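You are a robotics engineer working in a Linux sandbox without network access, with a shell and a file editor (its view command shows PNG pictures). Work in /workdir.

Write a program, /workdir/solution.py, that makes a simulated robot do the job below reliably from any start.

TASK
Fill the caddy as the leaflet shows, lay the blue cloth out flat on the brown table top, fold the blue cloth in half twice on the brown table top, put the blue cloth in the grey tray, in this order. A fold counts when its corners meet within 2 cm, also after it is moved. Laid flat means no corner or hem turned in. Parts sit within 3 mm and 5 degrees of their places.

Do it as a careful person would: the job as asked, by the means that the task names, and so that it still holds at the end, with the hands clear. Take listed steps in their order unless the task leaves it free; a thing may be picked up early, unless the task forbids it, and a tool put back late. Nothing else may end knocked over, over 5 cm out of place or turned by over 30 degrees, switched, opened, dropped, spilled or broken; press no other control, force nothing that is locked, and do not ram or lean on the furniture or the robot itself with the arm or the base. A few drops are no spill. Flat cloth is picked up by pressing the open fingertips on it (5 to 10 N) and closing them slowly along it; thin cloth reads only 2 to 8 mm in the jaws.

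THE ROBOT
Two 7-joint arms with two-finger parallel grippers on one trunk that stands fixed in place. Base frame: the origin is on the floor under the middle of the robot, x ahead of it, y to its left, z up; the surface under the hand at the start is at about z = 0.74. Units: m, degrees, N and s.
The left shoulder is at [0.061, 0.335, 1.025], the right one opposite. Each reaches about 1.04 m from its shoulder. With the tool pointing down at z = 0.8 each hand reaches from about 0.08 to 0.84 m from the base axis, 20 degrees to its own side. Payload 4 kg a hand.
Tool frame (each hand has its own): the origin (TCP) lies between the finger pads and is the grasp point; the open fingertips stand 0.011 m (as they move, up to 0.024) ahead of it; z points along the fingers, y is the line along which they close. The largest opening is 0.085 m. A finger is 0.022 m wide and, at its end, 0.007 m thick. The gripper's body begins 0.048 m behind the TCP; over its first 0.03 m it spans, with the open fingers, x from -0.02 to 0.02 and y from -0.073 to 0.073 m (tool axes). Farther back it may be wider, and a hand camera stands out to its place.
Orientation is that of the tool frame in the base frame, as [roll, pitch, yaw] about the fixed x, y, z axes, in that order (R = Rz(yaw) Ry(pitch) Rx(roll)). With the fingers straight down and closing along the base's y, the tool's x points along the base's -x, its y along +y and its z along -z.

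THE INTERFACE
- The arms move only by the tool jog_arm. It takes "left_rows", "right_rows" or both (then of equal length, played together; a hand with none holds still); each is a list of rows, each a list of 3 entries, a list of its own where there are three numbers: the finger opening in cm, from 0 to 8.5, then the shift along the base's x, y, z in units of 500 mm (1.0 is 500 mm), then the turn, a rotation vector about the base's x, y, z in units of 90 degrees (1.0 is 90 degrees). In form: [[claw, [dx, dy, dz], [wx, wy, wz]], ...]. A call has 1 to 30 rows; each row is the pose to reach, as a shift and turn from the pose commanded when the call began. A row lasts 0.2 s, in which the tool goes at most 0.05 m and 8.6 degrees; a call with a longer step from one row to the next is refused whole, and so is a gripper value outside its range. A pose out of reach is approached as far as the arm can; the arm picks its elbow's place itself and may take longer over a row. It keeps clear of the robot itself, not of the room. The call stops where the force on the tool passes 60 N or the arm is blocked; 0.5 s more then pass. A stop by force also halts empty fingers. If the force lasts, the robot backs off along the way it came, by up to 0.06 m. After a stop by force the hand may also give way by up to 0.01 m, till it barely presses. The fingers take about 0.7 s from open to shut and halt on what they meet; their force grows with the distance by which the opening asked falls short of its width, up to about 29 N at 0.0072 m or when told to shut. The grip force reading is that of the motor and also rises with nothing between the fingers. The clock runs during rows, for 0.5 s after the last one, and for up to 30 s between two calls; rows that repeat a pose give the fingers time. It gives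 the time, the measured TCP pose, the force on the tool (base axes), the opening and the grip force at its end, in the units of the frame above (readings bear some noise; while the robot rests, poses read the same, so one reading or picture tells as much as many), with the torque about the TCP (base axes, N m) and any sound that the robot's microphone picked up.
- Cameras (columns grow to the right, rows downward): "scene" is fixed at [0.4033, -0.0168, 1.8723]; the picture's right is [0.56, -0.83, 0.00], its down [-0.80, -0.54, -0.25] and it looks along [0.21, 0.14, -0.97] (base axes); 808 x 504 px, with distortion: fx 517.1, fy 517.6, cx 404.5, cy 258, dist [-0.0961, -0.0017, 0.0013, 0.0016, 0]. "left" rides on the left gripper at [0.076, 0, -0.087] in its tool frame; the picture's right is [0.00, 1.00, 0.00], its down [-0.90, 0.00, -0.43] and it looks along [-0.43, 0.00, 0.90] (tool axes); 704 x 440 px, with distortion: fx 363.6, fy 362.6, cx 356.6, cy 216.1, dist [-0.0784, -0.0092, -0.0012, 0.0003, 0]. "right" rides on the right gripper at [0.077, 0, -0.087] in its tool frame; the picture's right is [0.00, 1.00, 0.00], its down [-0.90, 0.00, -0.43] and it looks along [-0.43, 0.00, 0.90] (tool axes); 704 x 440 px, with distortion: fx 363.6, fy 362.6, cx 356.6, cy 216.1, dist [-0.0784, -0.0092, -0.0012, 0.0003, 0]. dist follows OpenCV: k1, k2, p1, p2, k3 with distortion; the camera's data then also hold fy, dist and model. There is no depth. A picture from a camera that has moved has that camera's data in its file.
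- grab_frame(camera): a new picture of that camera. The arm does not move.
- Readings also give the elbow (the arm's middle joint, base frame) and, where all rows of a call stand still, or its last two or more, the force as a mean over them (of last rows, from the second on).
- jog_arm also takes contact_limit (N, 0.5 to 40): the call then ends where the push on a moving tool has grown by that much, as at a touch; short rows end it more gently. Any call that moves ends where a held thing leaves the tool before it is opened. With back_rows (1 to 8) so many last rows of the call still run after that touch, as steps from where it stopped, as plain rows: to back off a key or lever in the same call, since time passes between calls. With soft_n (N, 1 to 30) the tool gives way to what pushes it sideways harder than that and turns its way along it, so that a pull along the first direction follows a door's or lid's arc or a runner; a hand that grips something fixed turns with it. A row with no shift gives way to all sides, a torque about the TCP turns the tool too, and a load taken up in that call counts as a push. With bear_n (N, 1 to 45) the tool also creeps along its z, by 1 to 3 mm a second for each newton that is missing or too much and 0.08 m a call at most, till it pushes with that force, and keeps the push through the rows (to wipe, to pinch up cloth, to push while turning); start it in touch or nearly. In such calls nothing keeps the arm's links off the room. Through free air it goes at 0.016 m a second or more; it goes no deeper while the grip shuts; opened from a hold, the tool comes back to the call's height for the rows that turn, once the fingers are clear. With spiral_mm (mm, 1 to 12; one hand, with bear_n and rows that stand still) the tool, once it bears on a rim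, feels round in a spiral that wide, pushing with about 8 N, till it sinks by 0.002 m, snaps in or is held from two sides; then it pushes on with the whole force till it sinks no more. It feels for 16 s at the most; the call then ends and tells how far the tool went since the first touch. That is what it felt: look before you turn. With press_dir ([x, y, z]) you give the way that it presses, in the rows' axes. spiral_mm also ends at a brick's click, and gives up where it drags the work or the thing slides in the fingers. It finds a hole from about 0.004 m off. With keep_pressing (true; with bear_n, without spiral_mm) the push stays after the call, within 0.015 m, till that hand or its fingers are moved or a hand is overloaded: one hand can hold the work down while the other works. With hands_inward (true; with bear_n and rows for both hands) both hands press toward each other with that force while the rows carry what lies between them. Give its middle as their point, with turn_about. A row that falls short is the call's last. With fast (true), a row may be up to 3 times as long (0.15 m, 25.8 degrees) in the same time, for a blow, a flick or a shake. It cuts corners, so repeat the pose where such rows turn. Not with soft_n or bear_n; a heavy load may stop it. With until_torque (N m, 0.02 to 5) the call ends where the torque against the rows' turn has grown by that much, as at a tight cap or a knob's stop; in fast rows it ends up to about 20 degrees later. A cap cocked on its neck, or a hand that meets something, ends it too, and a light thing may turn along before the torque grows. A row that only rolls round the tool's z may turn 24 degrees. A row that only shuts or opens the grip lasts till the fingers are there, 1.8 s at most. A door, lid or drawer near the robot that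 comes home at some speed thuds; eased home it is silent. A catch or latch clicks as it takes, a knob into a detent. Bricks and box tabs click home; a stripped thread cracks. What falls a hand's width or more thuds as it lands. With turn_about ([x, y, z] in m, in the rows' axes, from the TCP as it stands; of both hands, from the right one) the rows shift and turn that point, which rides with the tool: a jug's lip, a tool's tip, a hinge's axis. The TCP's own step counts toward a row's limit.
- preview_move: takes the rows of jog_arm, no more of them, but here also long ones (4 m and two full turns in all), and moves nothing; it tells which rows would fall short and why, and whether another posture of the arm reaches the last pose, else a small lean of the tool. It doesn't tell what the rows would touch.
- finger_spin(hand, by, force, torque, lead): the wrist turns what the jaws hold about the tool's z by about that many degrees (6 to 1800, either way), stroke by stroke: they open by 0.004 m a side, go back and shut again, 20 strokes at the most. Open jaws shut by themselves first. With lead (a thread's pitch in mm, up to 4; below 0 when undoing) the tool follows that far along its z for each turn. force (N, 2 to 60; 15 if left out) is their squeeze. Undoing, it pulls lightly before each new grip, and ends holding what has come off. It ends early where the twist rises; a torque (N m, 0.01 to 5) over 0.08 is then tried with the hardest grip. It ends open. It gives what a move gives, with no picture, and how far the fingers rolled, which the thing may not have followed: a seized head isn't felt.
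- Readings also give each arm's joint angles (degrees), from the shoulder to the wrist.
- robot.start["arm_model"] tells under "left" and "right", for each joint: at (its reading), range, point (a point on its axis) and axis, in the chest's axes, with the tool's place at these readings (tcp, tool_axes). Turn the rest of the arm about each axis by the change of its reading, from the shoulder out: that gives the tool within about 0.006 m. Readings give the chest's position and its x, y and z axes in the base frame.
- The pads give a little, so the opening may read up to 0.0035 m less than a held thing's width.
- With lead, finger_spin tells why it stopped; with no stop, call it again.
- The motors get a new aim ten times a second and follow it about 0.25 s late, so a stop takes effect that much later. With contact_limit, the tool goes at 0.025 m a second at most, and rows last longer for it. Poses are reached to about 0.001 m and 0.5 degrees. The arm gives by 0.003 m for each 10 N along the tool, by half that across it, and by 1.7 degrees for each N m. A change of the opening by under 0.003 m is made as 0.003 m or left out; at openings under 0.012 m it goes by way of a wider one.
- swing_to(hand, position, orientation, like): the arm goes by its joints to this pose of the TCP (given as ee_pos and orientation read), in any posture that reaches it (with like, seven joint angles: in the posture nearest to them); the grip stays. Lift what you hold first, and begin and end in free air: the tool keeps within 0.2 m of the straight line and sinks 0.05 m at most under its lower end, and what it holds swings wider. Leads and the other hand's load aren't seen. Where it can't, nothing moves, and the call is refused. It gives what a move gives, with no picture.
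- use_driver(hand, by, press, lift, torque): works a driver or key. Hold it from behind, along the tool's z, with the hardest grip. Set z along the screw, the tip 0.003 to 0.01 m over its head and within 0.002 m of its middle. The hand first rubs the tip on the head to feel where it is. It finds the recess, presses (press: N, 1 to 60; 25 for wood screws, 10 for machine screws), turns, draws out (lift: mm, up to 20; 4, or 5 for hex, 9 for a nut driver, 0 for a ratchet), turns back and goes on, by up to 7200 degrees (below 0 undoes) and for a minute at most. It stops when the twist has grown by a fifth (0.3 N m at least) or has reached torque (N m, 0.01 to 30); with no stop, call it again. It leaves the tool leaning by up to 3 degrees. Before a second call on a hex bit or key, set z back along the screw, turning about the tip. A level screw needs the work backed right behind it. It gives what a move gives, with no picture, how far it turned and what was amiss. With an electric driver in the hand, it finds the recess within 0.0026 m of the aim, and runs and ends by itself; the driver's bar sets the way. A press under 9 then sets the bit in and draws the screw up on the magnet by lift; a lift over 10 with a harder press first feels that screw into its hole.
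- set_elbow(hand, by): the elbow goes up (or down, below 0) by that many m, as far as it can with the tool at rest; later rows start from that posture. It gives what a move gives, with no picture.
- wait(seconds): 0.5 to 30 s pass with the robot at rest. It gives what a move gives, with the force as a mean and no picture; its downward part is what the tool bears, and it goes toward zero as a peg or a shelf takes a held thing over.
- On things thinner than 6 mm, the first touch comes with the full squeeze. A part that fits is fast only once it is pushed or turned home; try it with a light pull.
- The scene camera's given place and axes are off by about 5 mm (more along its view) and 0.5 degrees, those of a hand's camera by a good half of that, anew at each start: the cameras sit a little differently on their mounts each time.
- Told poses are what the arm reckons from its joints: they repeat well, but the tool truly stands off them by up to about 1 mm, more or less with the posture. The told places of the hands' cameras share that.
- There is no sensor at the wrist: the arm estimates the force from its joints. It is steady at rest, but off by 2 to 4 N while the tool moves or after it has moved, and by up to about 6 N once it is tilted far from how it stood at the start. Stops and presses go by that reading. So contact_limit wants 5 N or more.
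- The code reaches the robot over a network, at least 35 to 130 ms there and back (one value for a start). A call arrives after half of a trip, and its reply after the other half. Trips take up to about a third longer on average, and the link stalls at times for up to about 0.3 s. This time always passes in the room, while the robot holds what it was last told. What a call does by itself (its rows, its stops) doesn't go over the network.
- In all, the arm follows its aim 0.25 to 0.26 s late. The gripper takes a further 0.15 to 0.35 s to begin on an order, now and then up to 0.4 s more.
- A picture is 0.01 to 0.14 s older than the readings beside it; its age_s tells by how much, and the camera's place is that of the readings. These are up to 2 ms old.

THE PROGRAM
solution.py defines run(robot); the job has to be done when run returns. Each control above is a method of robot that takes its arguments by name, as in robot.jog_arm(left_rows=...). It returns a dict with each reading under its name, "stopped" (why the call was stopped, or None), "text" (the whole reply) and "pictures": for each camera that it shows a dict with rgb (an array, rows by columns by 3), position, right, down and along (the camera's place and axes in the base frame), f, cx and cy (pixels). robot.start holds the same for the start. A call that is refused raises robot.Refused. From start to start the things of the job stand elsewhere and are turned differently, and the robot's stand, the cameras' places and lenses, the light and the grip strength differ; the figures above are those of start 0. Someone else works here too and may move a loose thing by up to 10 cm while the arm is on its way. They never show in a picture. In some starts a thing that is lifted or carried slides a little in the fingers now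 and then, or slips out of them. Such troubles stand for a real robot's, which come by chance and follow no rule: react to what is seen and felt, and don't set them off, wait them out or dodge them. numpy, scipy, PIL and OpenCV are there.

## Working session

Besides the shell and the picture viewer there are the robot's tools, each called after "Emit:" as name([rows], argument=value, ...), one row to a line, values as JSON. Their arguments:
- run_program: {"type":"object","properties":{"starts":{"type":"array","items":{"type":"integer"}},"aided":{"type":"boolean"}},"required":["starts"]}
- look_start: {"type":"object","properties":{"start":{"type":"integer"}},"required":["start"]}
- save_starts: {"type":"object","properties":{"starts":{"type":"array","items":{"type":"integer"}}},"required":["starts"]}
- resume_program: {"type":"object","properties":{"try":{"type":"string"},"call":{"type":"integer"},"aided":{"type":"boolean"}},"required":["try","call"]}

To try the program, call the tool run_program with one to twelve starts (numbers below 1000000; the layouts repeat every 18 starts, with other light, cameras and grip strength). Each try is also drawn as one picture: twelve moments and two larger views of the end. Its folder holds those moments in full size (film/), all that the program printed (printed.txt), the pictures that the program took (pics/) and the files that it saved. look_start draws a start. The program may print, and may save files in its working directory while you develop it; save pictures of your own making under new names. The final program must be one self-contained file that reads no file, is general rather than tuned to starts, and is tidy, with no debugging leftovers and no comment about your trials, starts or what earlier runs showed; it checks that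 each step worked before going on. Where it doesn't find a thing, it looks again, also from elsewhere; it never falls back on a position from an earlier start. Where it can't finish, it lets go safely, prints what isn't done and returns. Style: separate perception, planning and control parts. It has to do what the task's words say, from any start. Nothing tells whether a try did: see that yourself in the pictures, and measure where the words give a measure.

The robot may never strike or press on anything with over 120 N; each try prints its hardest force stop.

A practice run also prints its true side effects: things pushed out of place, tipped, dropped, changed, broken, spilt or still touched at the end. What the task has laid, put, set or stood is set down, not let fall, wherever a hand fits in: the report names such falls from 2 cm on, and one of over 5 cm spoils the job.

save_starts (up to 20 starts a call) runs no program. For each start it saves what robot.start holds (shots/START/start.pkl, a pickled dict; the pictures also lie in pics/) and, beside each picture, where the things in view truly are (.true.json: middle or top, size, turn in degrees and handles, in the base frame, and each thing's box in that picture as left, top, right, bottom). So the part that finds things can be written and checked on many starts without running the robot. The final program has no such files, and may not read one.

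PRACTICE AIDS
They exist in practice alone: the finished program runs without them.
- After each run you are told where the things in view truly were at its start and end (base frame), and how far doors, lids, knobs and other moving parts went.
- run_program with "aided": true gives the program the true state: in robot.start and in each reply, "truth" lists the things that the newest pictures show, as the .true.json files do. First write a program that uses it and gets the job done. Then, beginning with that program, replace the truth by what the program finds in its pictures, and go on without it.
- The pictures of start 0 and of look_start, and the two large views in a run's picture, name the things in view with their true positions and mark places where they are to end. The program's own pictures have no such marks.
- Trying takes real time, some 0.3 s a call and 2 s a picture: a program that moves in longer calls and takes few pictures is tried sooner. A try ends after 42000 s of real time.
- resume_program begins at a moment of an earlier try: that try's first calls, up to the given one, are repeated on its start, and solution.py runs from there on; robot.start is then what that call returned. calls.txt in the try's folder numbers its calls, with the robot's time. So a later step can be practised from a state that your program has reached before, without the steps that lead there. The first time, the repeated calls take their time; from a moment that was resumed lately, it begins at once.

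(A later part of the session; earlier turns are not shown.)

```bash
cd /workdir && cat src/86_cloth_job.py src/90_run.py
```

```text
# ---------------------------------------------------------------- the job: the cloth

class ClothHands:
    """The single moves with the cloth: looking at it, pinching it up, laying it and letting it go."""

    def __init__(self, arms, eyes, area, whereabouts):
        self.arms, self.eyes, self.area = arms, eyes, area
        self.whereabouts = np.asarray(whereabouts, float)

    def look(self):
        cloth = None
        for _ in range(4):
            self.arms.travel(cloth_view_poses(self.whereabouts), OPEN, over=0.9)
            cloth = find_cloth([self.eyes.look(h) for h in HANDS], self.whereabouts)
            self.whereabouts = cloth.middle if cloth else self.eyes.search("cloth", lambda seen: find_heap(seen, TABLE_GRID))
            if cloth and cloth.whole:
                break
        if cloth is None:
            raise Trouble("the cloth is not to be seen")
        return cloth

    def hover(self, poses, jaws):
        """Close pictures from just above these poses."""
        self.arms.travel(RESTING | {h: turned_pose(h, at(p.xy, 0.83), p.yaw) for h, p in poses.items()}, jaws, over=0.89)
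        return {h: self.eyes.look(h) for h in poses}

    def feel(self, poses):
        """The heights at which the right hand's shut fingertips come to rest in these poses."""
        self.come_down({"right": poses[0].shifted(0.012 * UP)}, 0.0)
        heights = []
        for pose in poses:
            self.arms.follow({"right": [pose.shifted(z * UP) for z in (0.016, 0.006)]}, step=0.02)
            self.arms.bear({"right": np.zeros(3)}, np.zeros(4), 12.0)
            heights.append(self.arms.pose("right").pos[2])
            self.arms.rise(["right"], 0.014)
        return heights

    def held(self):
        return [h for h in HANDS if self.arms.jaws[h] == 0 and self.arms.opening(h) > 0.0011]

    def span(self):
        return self.arms.pose("left").xy - self.arms.pose("right").xy

    def come_down(self, poses, jaws):
        self.arms.travel(RESTING | {h: p.at_height(0.81) for h, p in poses.items()}, jaws, over=0.89)
        self.arms.follow({h: [p.shifted(0.004 * UP)] for h, p in poses.items()}, step=0.015)

    def slide(self, poses, slides):
        """Presses the shut fingertips on the cloth and draws it along."""
        self.come_down(poses, 0.0)
        self.arms.bear(slides, np.zeros(6), 4.0)
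        self.arms.rise(poses, 0.03)

    def closing_slides(self, hold):
        return {h: hold.drift - SIDE[h] * hold.slack * at(unit(self.span()), 0) for h in hold.pinches}

    def take(self, hold):
        """Presses the open fingertips on the cloth and closes them along it. Returns the hands that have it."""
        self.come_down(hold.pinches, hold.jaws)
        self.arms.bear(self.closing_slides(hold), np.linspace(hold.jaws, 0, round(hold.jaws) + 1), hold.push)
        self.arms.follow({h: [self.arms.pose(h).shifted(z * UP) for z in (0.001, 0.002, 0.003, 0.014)] for h in hold.pinches})
        return self.held()

    def smooth_out(self, slides, jaws=4.0):
        """Sets the pinches down and draws them flat by opening the fingers on them."""
        self.arms.follow({h: [self.arms.pose(h).at_height(TOUCH + 0.004)] for h in slides}, step=0.012)
        self.arms.bear(slides, np.linspace(0, jaws, 4), 5.0)
        self.arms.rise(slides, 0.05)

    def undo(self, hold):
        self.smooth_out({h: -slide for h, slide in self.closing_slides(hold).items()}, hold.jaws)

    def release(self, hands, jaws=1.8):
        self.arms.set_jaws(hands, jaws)
        self.arms.rise(hands, 0.05)

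    def lift(self, hold, middle, z, width):
        paths = carrying_path(hold, {h: self.arms.pose(h) for h in hold.pinches}, middle, width, z)
        if self.arms.follow(paths):
            self.check_grip(hold)
            self.arms.go({h: path[-1:] for h, path in paths.items()})

    def check_grip(self, hold):
        if len(self.held()) < len(hold.pinches):
            raise Trouble("it slipped out of the fingers")

    def stretch(self, most=0.43):
        """Draws the hands apart till the cloth between them is taut. Returns their spacing, eased."""
        room = (most - norm(self.span())) / 2 * unit(self.span())
        goals = {h: self.arms.pose(h).shifted(SIDE[h] * room) for h in HANDS}
        self.arms.follow({h: [turned_pose(h, goal.pos, goal.yaw)] for h, goal in goals.items()}, step=0.003, contact_limit=5)
        return norm(self.span()) - 0.006

    def lay(self, hold, stations, width):
        self.check_grip(hold)
        self.arms.follow(paths_through(hold, stations[:1], width), step=0.03)
        self.check_grip(hold)
        self.arms.go(paths_through(hold, stations[1:], width), step=0.025)
        self.whereabouts = 0.62 * stations[-1][0] + 0.38 * stations[0][0]

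    def set_down(self):
        """After a mishap: lays what is still held toward the middle of the work area."""
        holding = self.held()
        for hand in set(HANDS) - set(holding):
            self.arms.follow({hand: [self.arms.pose(hand).at_height(max(0.9, self.arms.pose(hand).pos[2])), RESTING[hand]]})
        if holding:
            self.whereabouts = self.area.middle(CLOTH)
            along = 0.08 * direction(90 * SIDE[holding[0]] if len(holding) == 1 else 0)
            for goal, z in ((self.whereabouts - along, self.arms.pose(holding[0]).pos[2]), (self.whereabouts + along, TOUCH + 0.012)):
                poses = {h: self.arms.pose(h) for h in holding}
                shift = goal - np.mean([pose.xy for pose in poses.values()], 0)
                self.arms.follow({h: [turned_pose(h, at(pose.xy + shift, z), pose.yaw)] for h, pose in poses.items()}, step=0.025)
            self.release(holding, 4.0)


class Spreading:
    """Brings the cloth from any state to lying flat and square."""

    PASSES = 13

    def __init__(self, hands, posts):
        self.hands, self.area, self.posts = hands, hands.area, posts
        self.let_go, self.missed, self.poor, self.nearly = [], [], 0, 0

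    def lay_flat(self):
        for _ in range(self.PASSES):
            cloth = self.hands.look()
            try:
                if lies_open(cloth):
                    cloth = self.square_up(cloth)
                    if lies_flat(cloth, 0.003 * min(self.nearly, 2)):
                        return cloth
                    self.nearly += 1
                self.hang_anew(cloth)
            except Trouble as trouble:
                print(f"cloth: {trouble}; looking again")
                self.hands.set_down()
        raise Trouble("the cloth does not come to lie flat")

    def square_up(self, cloth):
        """Draws the wrinkles out along both diagonals, then pulls on the shorter one till they are equal."""
        cloth = self.pull(cloth, np.argmax(cloth.diagonals), 0.01)
        for count in range(5):
            excess = np.ptp(cloth.diagonals)
            if not lies_open(cloth) or (count and excess < 0.005):
                break
            cloth = self.pull(cloth, np.argmin(cloth.diagonals), 0.004 + excess / 2.7)
        return cloth

    def pull(self, cloth, diagonal, by):
        self.hands.slide(*plan_pull([corner.xy for corner in cloth.corners[diagonal::2]], min(by, 0.028), self.posts))
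        return self.hands.look()

    def hang_anew(self, cloth):
        self.poor = self.poor + 1 if cloth.share < 0.5 else 0
        hold = plan_spreading(cloth, self.posts, self.let_go, self.missed) if self.poor % 5 < 4 else None
        hold = hold or plan_trailing(cloth, self.posts, self.let_go, self.missed)
        if hold is None:
            raise Trouble("no corner of it can be taken")
        got = self.hands.take(hold)
        if len(got) < len(hold.pinches):
            self.missed += [pinch.xy for h, pinch in hold.pinches.items() if h not in got]
            self.poor = max(0, self.poor - 1)
            self.hands.undo(hold)
            return
        (self.hang_and_lay if len(got) == 2 else self.draw_out)(hold)
        self.let_go, self.missed = [self.hands.arms.pose(h).xy for h in got], []

    def hang_and_lay(self, hold):
        width = max(0.185, norm(self.hands.span()) - 0.006)
        self.hands.lift(hold, self.area.middle(CLOTH + 0.05), TOUCH + FULL_DROP + 0.02, width)
        width, way = self.hands.stretch(), direction(hold.way)
        drop, ahead = (FULL_DROP, 0.13) if width < CLOTH - 0.015 else (0.19, 0.04)
        self.hands.lay(hold, draping_stations(self.area.middle(width + 0.07) + ahead * way, hold.way, drop), width)
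        self.hands.undo(hold)

    def draw_out(self, hold):
        stations = draping_stations(np.array([self.area.middle(CLOTH)[0], self.area.left - 0.075]), hold.way, 0.36)
        self.hands.lift(hold, *stations[0], 0.0)
        self.hands.lay(hold, stations, 0.0)
        self.hands.smooth_out({"right": 0.015 * direction(hold.way)})


class Folding:
    """Folds the flat cloth by lifting it along its middle and laying it down doubled, and puts it in the tray."""

    BITES = ((0.024, 0), (0.024, 5), (0.036, 5), (0.036, 0))

    def __init__(self, hands, tray, posts):
        self.hands, self.arms, self.tray, self.posts = hands, hands.arms, tray, posts
        self.bed = plan_table_bed(hands.area, tray.home, posts)

    def fold_twice(self, cloth):
        holds = (plan_first_fold(self.hands.look() if aside else cloth, aside) for aside in (0, 0.004, -0.004))
        cloth = self.lay_doubled(self.take(holds), plan_first_end(self.hands.area, self.posts))
        if not lies_folded(cloth, 1):
            raise Trouble("the first fold is uneven")
        holds = (self.centred(plan_second_fold(self.hands.look() if again else cloth, 5.05 + 0.5 * again)) for again in (0, 1))
        return self.evened(self.lay_doubled(self.take(holds, 0.00255), self.bed.end))

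    def into_tray(self, cloth):
        self.tray.slide_to(toward_home(self.tray.place, self.tray.home, cloth))
        self.evened(self.carry(self.hands.look(), plan_tray_bed(self.tray.place)))
        self.tray.slide_to(self.tray.home)
        self.hands.whereabouts = self.tray.place.xy
        cloth = self.hands.look()
        if not lies_folded(cloth, 2) or np.abs(self.tray.place.local(cloth.outline)).max() > TRAY / 2:
            raise Trouble("it doesn't lie folded inside the tray")

    def take(self, holds, least=0.0):
        """The first of these holds with which each hand has a tight ridge, the right one at least this thick."""
        for hold in holds:
            got = self.hands.take(hold)
            if len(got) == len(hold.pinches) and self.arms.opening("right") > least and max(map(self.arms.opening, got)) < 0.006:
                return hold
            self.hands.undo(hold)
        raise Trouble("its layers can't be pinched up together")

    def centred(self, hold):
        """The hold with each hand halfway between the ends of the strip, as its own camera sees them."""
        across = unit(hold.pinches["left"].xy - hold.pinches["right"].xy)
        pinches = dict(hold.pinches)
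        for way in (leftward(across), -leftward(across)):
            ends = {h: pinch.shifted(CLOTH / 2 * way) for h, pinch in hold.pinches.items()}
            for h, view in self.hands.hover(ends, hold.jaws).items():
                beyond = edge_beyond(view, ends[h].xy - SIDE[h] * 0.006 * across, way, TABLE + 0.003)
                pinches[h] = pinches[h].shifted(beyond / 2 * way)
        return replace(hold, pinches=pinches)

    def lay_doubled(self, hold, end, floor=0.0):
        width = norm(self.hands.span()) if len(hold.pinches) == 2 else 0.0
        stations = draping_stations(end, hold.way, HALF_DROP, floor)
        self.hands.lift(hold, *stations[0], width)
        self.hands.lay(hold, stations, width)
        self.hands.release(hold.pinches)
        return self.hands.look()

    def carry(self, cloth, goal):
        """Lifts the twice folded cloth by its last fold and lays it on the goal."""
        holds = (plan_carrying(self.hands.look() if again else cloth, self.bed, goal, *bite) for again, bite in enumerate(self.BITES))
        hold, self.bed = self.take(holds, 0.0022), goal
        return self.lay_doubled(hold, goal.end, goal.floor)

    def evened(self, cloth):
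        """The twice folded cloth once its corners meet. Hanging it anew lets out a pleat that shortens a layer."""
        for last_try in (False, False, True):
            if not lies_folded(cloth, 2):
                break
            if self.corners_meet(cloth):
                return cloth
            if not last_try:
                cloth = self.carry(cloth, self.bed)
        raise Trouble("its corners don't meet")

    def corners_meet(self, cloth):
        """Whether all four layers reach the open corner, so that it feels as thick as the cloth farther in."""
        corner = cloth.corner_toward(self.bed.way - 135)
        pose = fingertip_pose("right", corner.xy, corner.inward, self.posts)
        tip = sharpened(self.hands.hover({"right": pose}, OPEN)["right"], corner, TABLE + self.bed.floor + 0.002)
        outer, inner = self.hands.feel([replace(pose, pos=at(tip + inset * corner.inward, TOUCH + self.bed.floor)) for inset in (0.01, 0.042)])
        return inner - outer < LAYER / 2
# ---------------------------------------------------------------- the job

STEPS = ("fill the caddy", "lay the cloth flat", "fold it twice", "put it in the tray")


class Job:
    """Works through the steps, and counts each once it is seen to be done."""

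    ATTEMPTS = 5

    def __init__(self, arms):
        self.arms, self.eyes, self.done = arms, Eyes(arms), 0

    def do(self):
        caddy = CaddyWork(self.arms, self.eyes)
        self.arms.unwind([h for h in HANDS if self.arms.is_wound(h)])
        views = self.eyes.survey()
        self.arms.travel({"right": RESTING["right"]})
        caddy.fill(views)
        self.done = 1
        tray, parking, hands = self.survey_table(caddy.caddy)
        for attempt in range(1, self.ATTEMPTS + 1):
            try:
                tray.slide_to(parking)
                return self.do_cloth(hands, tray, caddy.posts() + caddy_posts(caddy.caddy))
            except Trouble as trouble:
                hands.set_down()
                if attempt == self.ATTEMPTS:
                    raise
                print(f"cloth: {trouble}; spreading it anew")

    def survey_table(self, caddy):
        """The tray, a place for it out of the cloth's way, and the hands for the cloth."""
        views = self.eyes.survey()
        tray = TrayWork(self.arms, self.eyes, views)
        heap = self.eyes.search("cloth", lambda seen: find_heap(seen, TABLE_GRID), views=views)
        bare = bare_table(views, TABLE_GRID)
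        clear = np.minimum(bare, bare_table(views, TABLE_GRID, TABLE + 0.012))
        taken = obstacles(clear, TABLE_GRID, caddy, tray.place, find_cloth(views, heap))
        area = plan_work_area(taken, TABLE_GRID, near_edge(bare, TABLE_GRID))
        return tray, plan_parking(taken, TABLE_GRID, area, tray.place), ClothHands(self.arms, self.eyes, area, heap)

    def do_cloth(self, hands, tray, posts):
        self.done = 1
        cloth = Spreading(hands, posts).lay_flat()
        self.done = 2
        folding = Folding(hands, tray, posts)
        cloth = folding.fold_twice(cloth)
        self.done = 3
        folding.into_tray(cloth)
        self.done = 4


def run(robot):
    arms = Arms(robot)
    job = Job(arms)
    try:
        job.do()
    except (Trouble, robot.Refused) as trouble:
        print(f"not done: {', '.join(STEPS[job.done:])} ({trouble})")
        arms.let_go()
    arms.follow({h: [within_reach(h, arms.pose(h).at_height(1.0))] for h in HANDS})
```

```bash
cd /workdir && cat src/46_plan_cloth.py
```

```text
# ---------------------------------------------------------------- planning: the cloth

FULL_DROP, HALF_DROP = CLOTH - 0.02, CLOTH / 2 - 0.02    # how far cloth hangs below the fingertips
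TO_LIP = CLOTH / 4 - 0.02                                # from the twice folded cloth's middle to the fingers that lay it
LAYER = 0.0007                                           # one layer's thickness under the fingertips


@dataclass(frozen=True, eq=False)
class Hold:
    """How the hands take the cloth and lay it down. pinches are their poses when they take it, from this opening
    and with this push, sliding toward each other by slack and along by drift. When they lay it, they have these yaws,
    line is the bearing from the right hand to the left, and way is the bearing in which they draw it."""
    pinches: dict
    yaws: dict
    line: float
    way: float
    jaws: float = 3.8
    push: float = 8.0
    slack: float = 0.0
    drift: tuple = (0.0, 0.0, 0.0)

    def poses(self, middle, width, z):
        return {h: turned_pose(h, at(middle + SIDE[h] * width / 2 * direction(self.line), z), yaw) for h, yaw in self.yaws.items()}


@dataclass(frozen=True, eq=False)
class Bed:
    """Where the twice folded cloth lies: its middle, the way to its last fold, and its height above the table."""
    xy: np.ndarray
    way: float = 0.0
    floor: float = 0.0

    @property
    def end(self):
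        return self.xy + TO_LIP * direction(self.way)


def point_pinch(tip):
    """The spot and the bearing of a ridge along a tip's middle, far enough in for both fingers to stand on cloth."""
    inset = np.clip(0.026 / math.tan(math.radians(min(tip.angle, 90) / 2)) - 0.011, 0.019, 0.034)
    return tip.xy + inset * tip.inward, bearing(tip.inward)


def hem_pinch(cloth, tip, toward):
    """The spot and the bearing of a ridge square to the hem that leads from a tip toward another, or None if none does."""
    way = unit(toward - tip.xy)
    first, second = (cloth.edge_near(tip.xy + along * way) for along in (0.012, 0.06))
    if tip.angle < 64 or norm(second - tip.xy - 0.06 * way) > 0.02 or way @ tip.inward < 0.3:
        return None
    hem = unit(second - first)
    across = leftward(hem) * np.sign(leftward(way) @ tip.inward)
    along = 0.028 + 0.011 / math.tan(math.radians(min(tip.angle, 90)))
    return cloth.edge_near(tip.xy + along * hem) + 0.011 * across, bearing(across)


def tip_cost(tip, let_go, missed):
    """Low for a tip that is likely a true corner. What was let go of last is less so than what hung from it."""
    cost = max(0.0, tip.angle - 105) / 40 + (0.0 if tip.clean else max(0.1, (tip.angle - 50) / 60)) + max(0.0, tip.gap - 0.012) * 50
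    cost += 0.3 * any(norm(tip.xy - xy) < 0.07 for xy in let_go)
    return cost + 0.5 * sum(norm(tip.xy - xy) < 0.05 for xy in missed)


def corner_holds(tips, cloth, posts):
    """The ways to take these two tips, one in each hand, each with its cost."""
    for (left, right), flips in itertools.product(itertools.permutations(tips), itertools.product((0, 180), repeat=2)):
        line = nearest_angle(bearing(left.xy - right.xy), 90)
        if abs(line - 90) > 115:
            continue
        outward = 1.0 if ((left.xy + right.xy) / 2 - cloth.middle) @ direction(line - 90) > 0 else -1.0
        pinches, yaws, cost = {}, {}, abs(line - 90) / 180
        for hand, tip, other, flip in zip(HANDS, (left, right), (right, left), flips):
            by_hem = hem_pinch(cloth, tip, other.xy) if cloth.share > HEAPED else None
            spot, ridge = by_hem or point_pinch(tip)
            pinches[hand] = tool_pose(hand, at(spot, TOUCH), ridge + flip)
            carried = pinches[hand].yaw + 90 - line
            yaws[hand] = nearest_angle(bearing([-outward, 0 if by_hem else -SIDE[hand]]) + flip, carried)
            laid = turned_pose(hand, [0.48 + 0.13 * outward, SIDE[hand] * 0.12 - 0.12, TOUCH], yaws[hand])
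            askew = abs(nearest_angle(pinches[hand].yaw - ridge - flip, 0)) + abs(laid.yaw - yaws[hand])
            cost += askew / 30 + ((yaws[hand] - carried) / 100) ** 2 + norm(pinches[hand].lean) / 12 + flip / 1800
        gap = gap_between_hands(*pinches.values())
        if gap > 0.03 and all(gap_to_posts(p, 4, posts) > 0.006 for p in pinches.values()):
            yield cost, Hold(pinches, yaws, 90.0, 90 - 90 * outward, slack=min(0.016, (gap - 0.03) / 2))


def plan_spreading(cloth, posts, let_go, missed):
    """The hold most likely to have two neighbouring corners, or None."""
    options = []
    for a, b in itertools.combinations(cloth.tips, 2):
        apart = norm(a.xy - b.xy)
        if 0.12 < apart < 1.5 * CLOTH:
            cost = 4 * abs(CLOTH - apart) + 0.8 * (apart > CLOTH + 0.03)
            cost += min(0.4, 10 * cloth.swerve(a.xy, b.xy)) if cloth.share > HEAPED else 0.0
            cost += tip_cost(a, let_go, missed) + tip_cost(b, let_go, missed)
            options += [(cost + 0.3 * effort, hold) for effort, hold in corner_holds((a, b), cloth, posts)]
    return min(options, key=lambda option: option[0], default=(0, None))[1]


def plan_trailing(cloth, posts, let_go, missed):
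    """The right hand alone on one tip, to draw the cloth out along the table. None if no tip can be taken."""
    options = []
    for tip, flip in itertools.product(cloth.tips, (0, 180)):
        spot, ridge = point_pinch(tip)
        pinch = tool_pose("right", at(spot, TOUCH), ridge + flip)
        askew = abs(nearest_angle(pinch.yaw - ridge - flip, 0))
        if gap_to_posts(pinch, 4, posts) > 0.006:
            cost = tip_cost(tip, let_go, missed) + askew / 60 + norm(pinch.lean) / 30
            options.append((cost, Hold({"right": pinch}, {"right": -90.0 - flip}, 0.0, 90.0)))
    return min(options, key=lambda option: option[0], default=(0, None))[1]


def fingertip_pose(hand, xy, way, posts):
    """Shut fingers on this spot, set to push this way, with the camera on the side that suits better."""
    poses = [tool_pose(hand, at(xy, TOUCH), bearing(way) + turn) for turn in (90, -90)]
    return max(poses, key=lambda pose: min(gap_to_posts(pose, 0, posts), 0.03) - abs(pose.yaw - free_yaw(hand, xy)) / 10000)


def plan_pull(ends, by, posts):
    """Fingertips set inside these two points of the outline, and their slides away from each other."""
    ends = sorted(ends, key=lambda xy: -xy[1])
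    out = {h: SIDE[h] * unit(ends[0] - ends[1]) for h in HANDS}
    return {h: fingertip_pose(h, xy - 0.04 * out[h], out[h], posts) for h, xy in zip(HANDS, ends)}, {h: by * out[h] for h in HANDS}


def plan_first_fold(cloth, aside):
    """The hands take the middles of two opposite hems, and turn to lay the fold along x."""
    left, right = (cloth.edge_near(sum(cloth.side_toward(angle)) / 2) for angle in (80, 260))
    along = unit(left - right)
    pinches = {h: tool_pose(h, at(xy - SIDE[h] * 0.013 * along + aside * leftward(along), TOUCH), bearing(along) - 180)
               for h, xy in zip(HANDS, (left, right))}
    return Hold(pinches, {h: -180.0 for h in HANDS}, 0.0, 90.0)


def plan_second_fold(cloth, jaws):
    """Each hand takes the middle of a long side: the left one the first fold, the right one both hems."""
    middles = {h: cloth.edge_near(sum(cloth.side_toward(90 * SIDE[h])) / 2) for h in HANDS}
    along = unit(middles["left"] - middles["right"])
    pinches = {h: tool_pose(h, at(middles[h] - SIDE[h] * inset * along, TOUCH), bearing(-SIDE[h] * along))
               for h, inset in zip(HANDS, (0.019, 0.009))}
    return Hold(pinches, {"left": -90.0, "right": -270.0}, 90.0, 0.0, jaws=jaws, push=10.0, slack=0.002)


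def leftmost_clear(y, xs, posts):
    """The largest y, up to this one, at which the left hand clears the posts with its camera on its left."""
    return next((trial for trial in np.arange(y, y - 0.1, -0.005)
                 if all(gap_to_posts(tool_pose("left", [x, trial, TOUCH], -90), 5, posts) > 0.012 for x in xs)), y - 0.1)


def plan_first_end(area, posts):
    """Where the first fold is to lie."""
    x = area.middle(CLOTH)[0]
    return np.array([x, leftmost_clear(min(area.left - 0.05, 0.03), [x], posts)])


def plan_table_bed(area, tray_home, posts):
    x = max(area.near + 0.185, 0.535)
    y = leftmost_clear(min(area.left - 0.03, tray_home.xy[1] + 0.3, 0.14), np.linspace(x - 0.06, x, 3), posts)
    return Bed(np.array([x - TO_LIP, y - 0.057]))


def plan_tray_bed(tray):
    return Bed(tray.xy, nearest_angle(tray.yaw, 0, 90), TRAY_FLOOR - TABLE)


def plan_carrying(cloth, bed, goal, bite, lean):
    """The right hand's pinch round the middle of the last fold. The inner finger stays, bite inside the fold;
    the outer one, which lean brings lower, turns the fold up against it."""
    a, b = cloth.side_toward(bed.way)
    out, jaws = -leftward(unit(b - a)), bite + 0.014
    spot = cloth.edge_near((a + b) / 2) + (jaws / 2 - bite + TIP * math.sin(math.radians(lean))) * out
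    upright = tool_pose("right", at(spot, TOUCH + bed.floor), bearing(out) - 90)
    pinch = replace(upright, lean=tuple(upright.lean - lean * out))
    return Hold({"right": pinch}, {"right": goal.way - 90}, 0.0, goal.way, jaws=100 * jaws, push=6.0, drift=at(-jaws / 2 * out, 0))


def carrying_path(hold, start, middle, width, z):
    """From the hands' poses straight up, then across and round with the cloth hanging between them."""
    span = start.get("left", start["right"]).xy - start["right"].xy
    first_middle, first_line = start["right"].xy + span / 2, nearest_angle(bearing(span), hold.line)
    end = hold.poses(middle, width, z)
    path = {h: [] for h in start}
    for share, height in ((0, 0.25), (0.02, 0.6), (0.1, 0.92), (0.3, 1), (0.55, 1), (0.8, 1), (1, 1)):
        centre = first_middle + share * (middle - first_middle)
        for h in start:
            xy = centre + SIDE[h] * width / 2 * direction(first_line + share * (hold.line - first_line))
            path[h].append(turned_pose(h, at(xy, TOUCH + height * (z - TOUCH)), start[h].yaw + share * (end[h].yaw - start[h].yaw)))
    return path


def draping_stations(end, way, drop, floor=0.0):
    """The (middle, z) down and along which a cloth that hangs so far trails out flat behind the hands."""
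    return [(end - back * direction(way), TOUCH + floor + z) for back, z in
            ((drop + 0.07, drop + 0.02), (drop + 0.045, drop - 0.005), (drop - 0.005, drop - 0.04), (0.045, 0.017), (0, 0.004))]


def paths_through(hold, stations, width):
    poses = [hold.poses(middle, width, z) for middle, z in stations]
    return {h: [p[h] for p in poses] for h in hold.yaws}


def cloth_view_poses(xy):
    return {h: tool_pose(h, at([xy[0], xy[1] + SIDE[h] * 0.13], 1.06), -90 * SIDE[h]) for h in HANDS}
```

```bash
cd /workdir && cat src/26_cloth.py src/82_tray_job.py src/44_plan_table.py
```

```text
# ---------------------------------------------------------------- perception: the cloth

def cloth_pixels(view, sheen=5):
    """1 on cloth: on what is blue, and on the grey sheen within so many pixels of it."""
    red, blue = (cv2.GaussianBlur(view.rgb[..., k], (0, 0), 0.7) for k in (0, 2))
    tint = (blue - red) / (blue + red + 24)
    blue = (tint > 0.24) & (view.rgb[..., 1] > 1.15 * view.rgb[..., 0])
    blue = ndimage.binary_opening(blue, iterations=1)
    blue = ndimage.binary_dilation(blue, iterations=sheen, mask=tint > 0.05)
    return ndimage.binary_fill_holes(blue).astype(np.float32)


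@dataclass(frozen=True, eq=False)
class Tip:
    """A corner of the cloth's outline, the way into the cloth from it, the angle there, and how much
    of a point is missing from it. It is clean where two straight stretches meet in it."""
    xy: np.ndarray
    inward: np.ndarray
    angle: float
    gap: float = 0.0
    clean: bool = False


class Cloth:
    """The cloth's outline from above, counter-clockwise in steps of a millimetre."""

    def __init__(self, outline, whole):
        self.outline, self.whole = outline, whole
        moments = cv2.moments(outline.astype(np.float32) * 1000)
        self.share = abs(moments["m00"]) / 1e6 / CLOTH ** 2
        self.middle = np.array([moments["m10"], moments["m01"]]) / moments["m00"] / 1000

    def nearest(self, xy):
        return int(np.argmin(np.linalg.norm(self.outline - xy, axis=1)))

    def edge_near(self, xy):
        return self.outline[self.nearest(xy)]

    def depth(self, xy):
        """How far inside the outline this point lies."""
        return cv2.pointPolygonTest(self.outline.astype(np.float32) * 1000, tuple(1000 * np.asarray(xy)), True) / 1000

    def swerve(self, a, b):
        """How far the outline strays from the straight line between two of its corners."""
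        return max(abs(self.depth(xy)) for xy in np.linspace(a, b, 16)[2:-2])

    def wedges(self, span):
        ahead, behind = (np.roll(self.outline, k, 0) - self.outline for k in (-span, span))
        first = np.arctan2(ahead[:, 1], ahead[:, 0])
        angle = (np.arctan2(behind[:, 1], behind[:, 0]) - first) % (2 * np.pi)
        return np.degrees(angle), np.degrees(first + angle / 2)

    def meeting(self, index, start, end):
        """The tip made by the stretches of outline from start to end mm on either side of this place."""
        points, ways, crooked = [], [], 0.0
        for side in (1, -1):
            stretch = self.outline.take(index + side * np.arange(start, end), 0, mode="wrap")
            way, point = cv2.fitLine(np.float32(stretch * 1000), cv2.DIST_HUBER, 1.5, 0.01, 0.001).reshape(2, 2).astype(float)
            points.append(point / 1000)
            ways.append(way * np.sign(way @ (stretch[-1] - stretch[0])))
            crooked = max(crooked, np.percentile(np.abs((stretch - points[-1]) @ leftward(way)), 90))
        xy = points[0] + ways[0] * np.linalg.lstsq(np.column_stack([ways[0], -ways[1]]), points[1] - points[0], rcond=None)[0][0]
        angle = (bearing(ways[1]) - bearing(ways[0])) % 360
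        clean = crooked < 0.0035 and 65 < angle < 115 and norm(xy - self.outline[index]) < 0.025
        return Tip(self.outline[index], direction(bearing(ways[0]) + angle / 2), angle, -self.depth(xy), clean)

    @cached_property
    def tips(self):
        (near, _), (wide, inward) = self.wedges(12), self.wedges(28)
        angle = (near + wide) / 2
        tips = []
        for i in np.flatnonzero((angle == ndimage.minimum_filter1d(angle, 31, mode="wrap")) & (angle < 148)):
            tip = self.meeting(i, 20, 75)
            tips.append(tip if tip.clean and self.share > HEAPED else Tip(self.outline[i], direction(inward[i]), angle[i]))
        return tips

    @cached_property
    def corners(self):
        """The four corners of a cloth that lies about square, counter-clockwise."""
        turn = cv2.minAreaRect(self.outline.astype(np.float32) * 1000)[2] % 90
        return [self.meeting(int(np.argmax(self.outline @ direction(turn + 45 + 90 * k))), 14, 60) for k in range(4)]

    @cached_property
    def sides(self):
        """The corners' places in pairs, one pair for each side."""
        return [(self.corners[k].xy, self.corners[(k + 1) % 4].xy) for k in range(4)]

    @cached_property
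    def lengths(self):
        return np.array([norm(b - a) for a, b in self.sides])

    @cached_property
    def diagonals(self):
        return np.array([norm(self.corners[k].xy - self.corners[k + 2].xy) for k in (0, 1)])

    def corner_toward(self, angle):
        return max(self.corners, key=lambda corner: corner.xy @ direction(angle))

    def side_toward(self, angle):
        """The ends of the side that faces this way."""
        return max(self.sides, key=lambda side: unit(sum(side) / 2 - self.middle) @ direction(angle))


def lies_open(cloth):
    """Whether the outline is about the whole square, wrinkles and crumpled corners aside."""
    return cloth.share > 0.85 and cloth.lengths.min() > CLOTH - 0.04 and all(abs(c.angle - 90) < 30 for c in cloth.corners)


def lies_flat(cloth, curl=0.0):
    """Whether the outline is the whole square, with no corner or hem turned in. curl allows for a tip that stands up."""
    return (cloth.share > 0.94 and cloth.lengths.min() > CLOTH - 0.016 - curl and all(c.gap < 0.009 + curl for c in cloth.corners)
            and max(cloth.swerve(*side) for side in cloth.sides) < 0.014 + curl)


def lies_folded(cloth, folds):
    """Whether the outline is that of the square halved once or twice."""
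    return abs(cloth.share * 2 ** folds - 1.04) < 0.11 * folds and abs(cloth.lengths.min() - CLOTH / 2) < 0.025


def edge_beyond(view, spot, way, z):
    """How far the cloth reaches past this spot in this direction, as a close picture shows it."""
    steps, pitch = np.linspace(-0.016, 0.016, 129, retstep=True)
    lines = spot + steps[:, None] * way + np.linspace(-0.009, 0.009, 7)[:, None, None] * leftward(way)
    return steps[0] + pitch * float(np.median(view.sample(cloth_pixels(view, sheen=1), at(lines, z)).sum(1)))


def sharpened(view, corner, z):
    """Where the two edges of this corner meet, as a close picture shows them."""
    ways = [-direction(bearing(corner.inward) + turn) for turn in (45, -45)]
    return corner.xy + sum(way * edge_beyond(view, corner.xy - 0.017 * other, way, z) for way, other in (ways, ways[::-1]))


def find_heap(views, grid):
    """The middle of the broadest blue patch, or None if none is broad enough to be the cloth."""
    blue = mean_of(np.array([view.seen(cloth_pixels(view), grid.level(TABLE + 0.01)) for view in views])) > 0.6
    breadth = ndimage.distance_transform_edt(blue) * grid.pitch
    labels, _ = ndimage.label(blue)
    return grid.xy[labels == labels.ravel()[np.argmax(breadth)]].mean(0) if breadth.max() > 0.034 else None


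def find_cloth(views, near, reach=0.27):
    """The cloth round this place, as far as all views agree on it at some height."""
    grid = Grid(np.subtract(near, reach), np.add(near, reach), 0.001)
    images = [cloth_pixels(view) for view in views]
    covered = np.zeros(grid.shape, bool)
    for z in TABLE + np.array([0.002, 0.007, 0.012, 0.018, 0.025, 0.033]):
        seen = np.array([view.seen(image, grid.level(z)) for view, image in zip(views, images)])
        if z < TABLE + 0.005:
            unseen = np.isnan(seen).all(0)
            covered |= (seen >= 0.5).any(0) & ~(seen < 0.5).any(0)
        else:
            covered |= ((seen >= 0.5).sum(0) >= 2) & ~(seen < 0.5).any(0)
    covered = largest_patch(covered)
    if covered.sum() * grid.pitch ** 2 < 0.004:
        return None
    whole = not (ndimage.binary_dilation(covered, iterations=3) & ~ndimage.binary_erosion(~unseen)).any()
    return Cloth(grid.outline(covered), whole)


# ---------------------------------------------------------------- the job: the tray

class TrayWork:
    """Slides the tray by its near rim: out of the cloth's way, and back to its own place."""

    def __init__(self, arms, eyes, views):
        self.arms, self.eyes = arms, eyes
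        self.home = self.place = eyes.search("tray", lambda seen: find_tray(seen, TABLE_GRID), views=views)

    def look(self):
        grid = Grid(self.place.xy - 0.3, self.place.xy + 0.3, 0.002)
        views = []
        for pose in tray_view_poses(self.place):
            self.arms.travel({"right": pose}, OPEN, over=0.95)
            views.append(self.eyes.look("right"))
        self.place = find_tray(views, grid) or self.eyes.search("tray", lambda seen: find_tray(seen, TABLE_GRID))

    def is_at(self, goal):
        return norm(self.place.xy - goal.xy) < 0.015 and abs(nearest_angle(self.place.yaw - goal.yaw, 0, 90)) < 6

    def slide_to(self, goal):
        self.arms.travel({"left": RESTING["left"]}, over=0.95)
        for _ in range(4):
            self.look()
            if self.is_at(goal):
                return
            start = rim_pose(self.place)
            end = rim_pose(Placed(goal.xy, nearest_angle(goal.yaw, self.place.yaw, 90)))
            self.arms.travel({"right": start.at_height(0.82)}, 3.2, over=0.9)
            if not self.arms.follow({"right": [start]}, step=0.015, contact_limit=8):
                self.arms.set_jaws(["right"], 0.0)
                if self.arms.opening("right") > 0.0012:
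                    self.arms.follow({"right": [end]}, step=0.025, turn=4)
                    self.place = goal
                self.arms.set_jaws(["right"], 2.0)
            self.arms.go({"right": [self.arms.pose("right").at_height(0.84)]})
        raise Trouble("the tray won't slide to its place")


# ---------------------------------------------------------------- planning: room on the table

SURVEYS = ((0.53, (0.56, 0.34, 0.12)), (0.45, (0.14, 0.3, 0.46, 0.62)), (0.62, (0.52, 0.38, 0.24, 0.12)))
RESTING = {h: tool_pose(h, [0.45, 0.38 * SIDE[h], 1.05], -180 + 60 * SIDE[h]) for h in HANDS}
WORK_DEPTH = 0.345


@dataclass(frozen=True)
class WorkArea:
    """The bare stretch of table on which the cloth is worked."""
    near: float
    right: float
    left: float

    def middle(self, width):
        """Where to lay a cloth of this width, with room for the hands beside it."""
        low, high = self.right + width / 2 + 0.045, self.left - width / 2 - 0.1
        return np.array([self.near + 0.155, np.clip(0.0, low, high) if low < high else (2 * low + high) / 3])


def obstacles(bare, grid, caddy, tray, cloth):
    """The cells that are not free, once the tray and the cloth are left out."""
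    taken = (bare < 1) & (np.abs(tray.local(grid.xy)).max(2) > TRAY / 2 + 0.022)
    under_cloth = np.zeros(grid.shape, np.uint8)
    cv2.fillPoly(under_cloth, [np.int32((cloth.outline - grid.low) / grid.pitch)[:, ::-1]], 1)
    taken &= ndimage.distance_transform_edt(under_cloth == 0) * grid.pitch > 0.03
    labels, _ = ndimage.label(taken)
    taken &= np.bincount(labels.ravel())[labels] >= 4
    return taken | np.all(np.abs(caddy.local(grid.xy)) < CADDY_SIZE / 2, 2)


def plan_work_area(taken, grid, edge):
    """The widest free strip along the table's near edge."""
    near = max(edge + 0.022, 0.33)
    x, y = grid.xy[:, 0, 0], grid.xy[0, :, 1]
    free = largest_patch(~taken[(x > near + 0.005) & (x < near + CLOTH + 0.03)].any(0))
    return WorkArea(near, float(y[free].min()), float(y[free].max()))


def plan_parking(taken, grid, area, tray):
    """A place for the tray beyond the work area, with the most room round it and near its own."""
    x = area.near + WORK_DEPTH + TRAY / 2
    room = ndimage.distance_transform_cdt(~taken, "chessboard")[round((x - grid.low[0]) / grid.pitch)] * grid.pitch
    y = grid.xy[0, :, 1]
    return Placed(np.array([x, y[np.argmax(np.minimum(room, TRAY / 2 + 0.04) - 0.15 * np.abs(y - tray.xy[1]))]]), 0.0)


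def toward_home(parked, home, cloth):
    """The place nearest its own to which the tray slides without meeting the cloth."""
    place = parked
    for share in np.linspace(0, 1, 21):
        trial = Placed(parked.xy + share * (home.xy - parked.xy), parked.yaw + share * nearest_angle(home.yaw - parked.yaw, 0, 90))
        if np.abs(trial.local(cloth.outline)).max(1).min() < TRAY / 2 + 0.028:
            break
        place = trial
    return place


def free_spot(bare, grid, near, room=0.075):
    """A bare place with this much room round it, as close to near as there is one."""
    clearance = np.minimum(ndimage.distance_transform_edt(bare > 0) * grid.pitch, room)
    best = np.argmax(clearance - 0.1 * np.linalg.norm(grid.xy - near, axis=2))
    return grid.xy.reshape(-1, 2)[best]


def rim_pose(tray):
    """The right hand astride the middle of the tray's near rim."""
    return tool_pose("right", at(tray.point([-TRAY / 2 + 0.002, 0]), TRAY_RIM + 0.009), tray.yaw - 270)


def tray_view_poses(tray):
    x = min(tray.xy[0] - 0.04, 0.62)
    return [tool_pose("right", [x, tray.xy[1] + aside, 1.07], yaw) for aside, yaw in ((0.1, -90), (-0.1, -270))]
```

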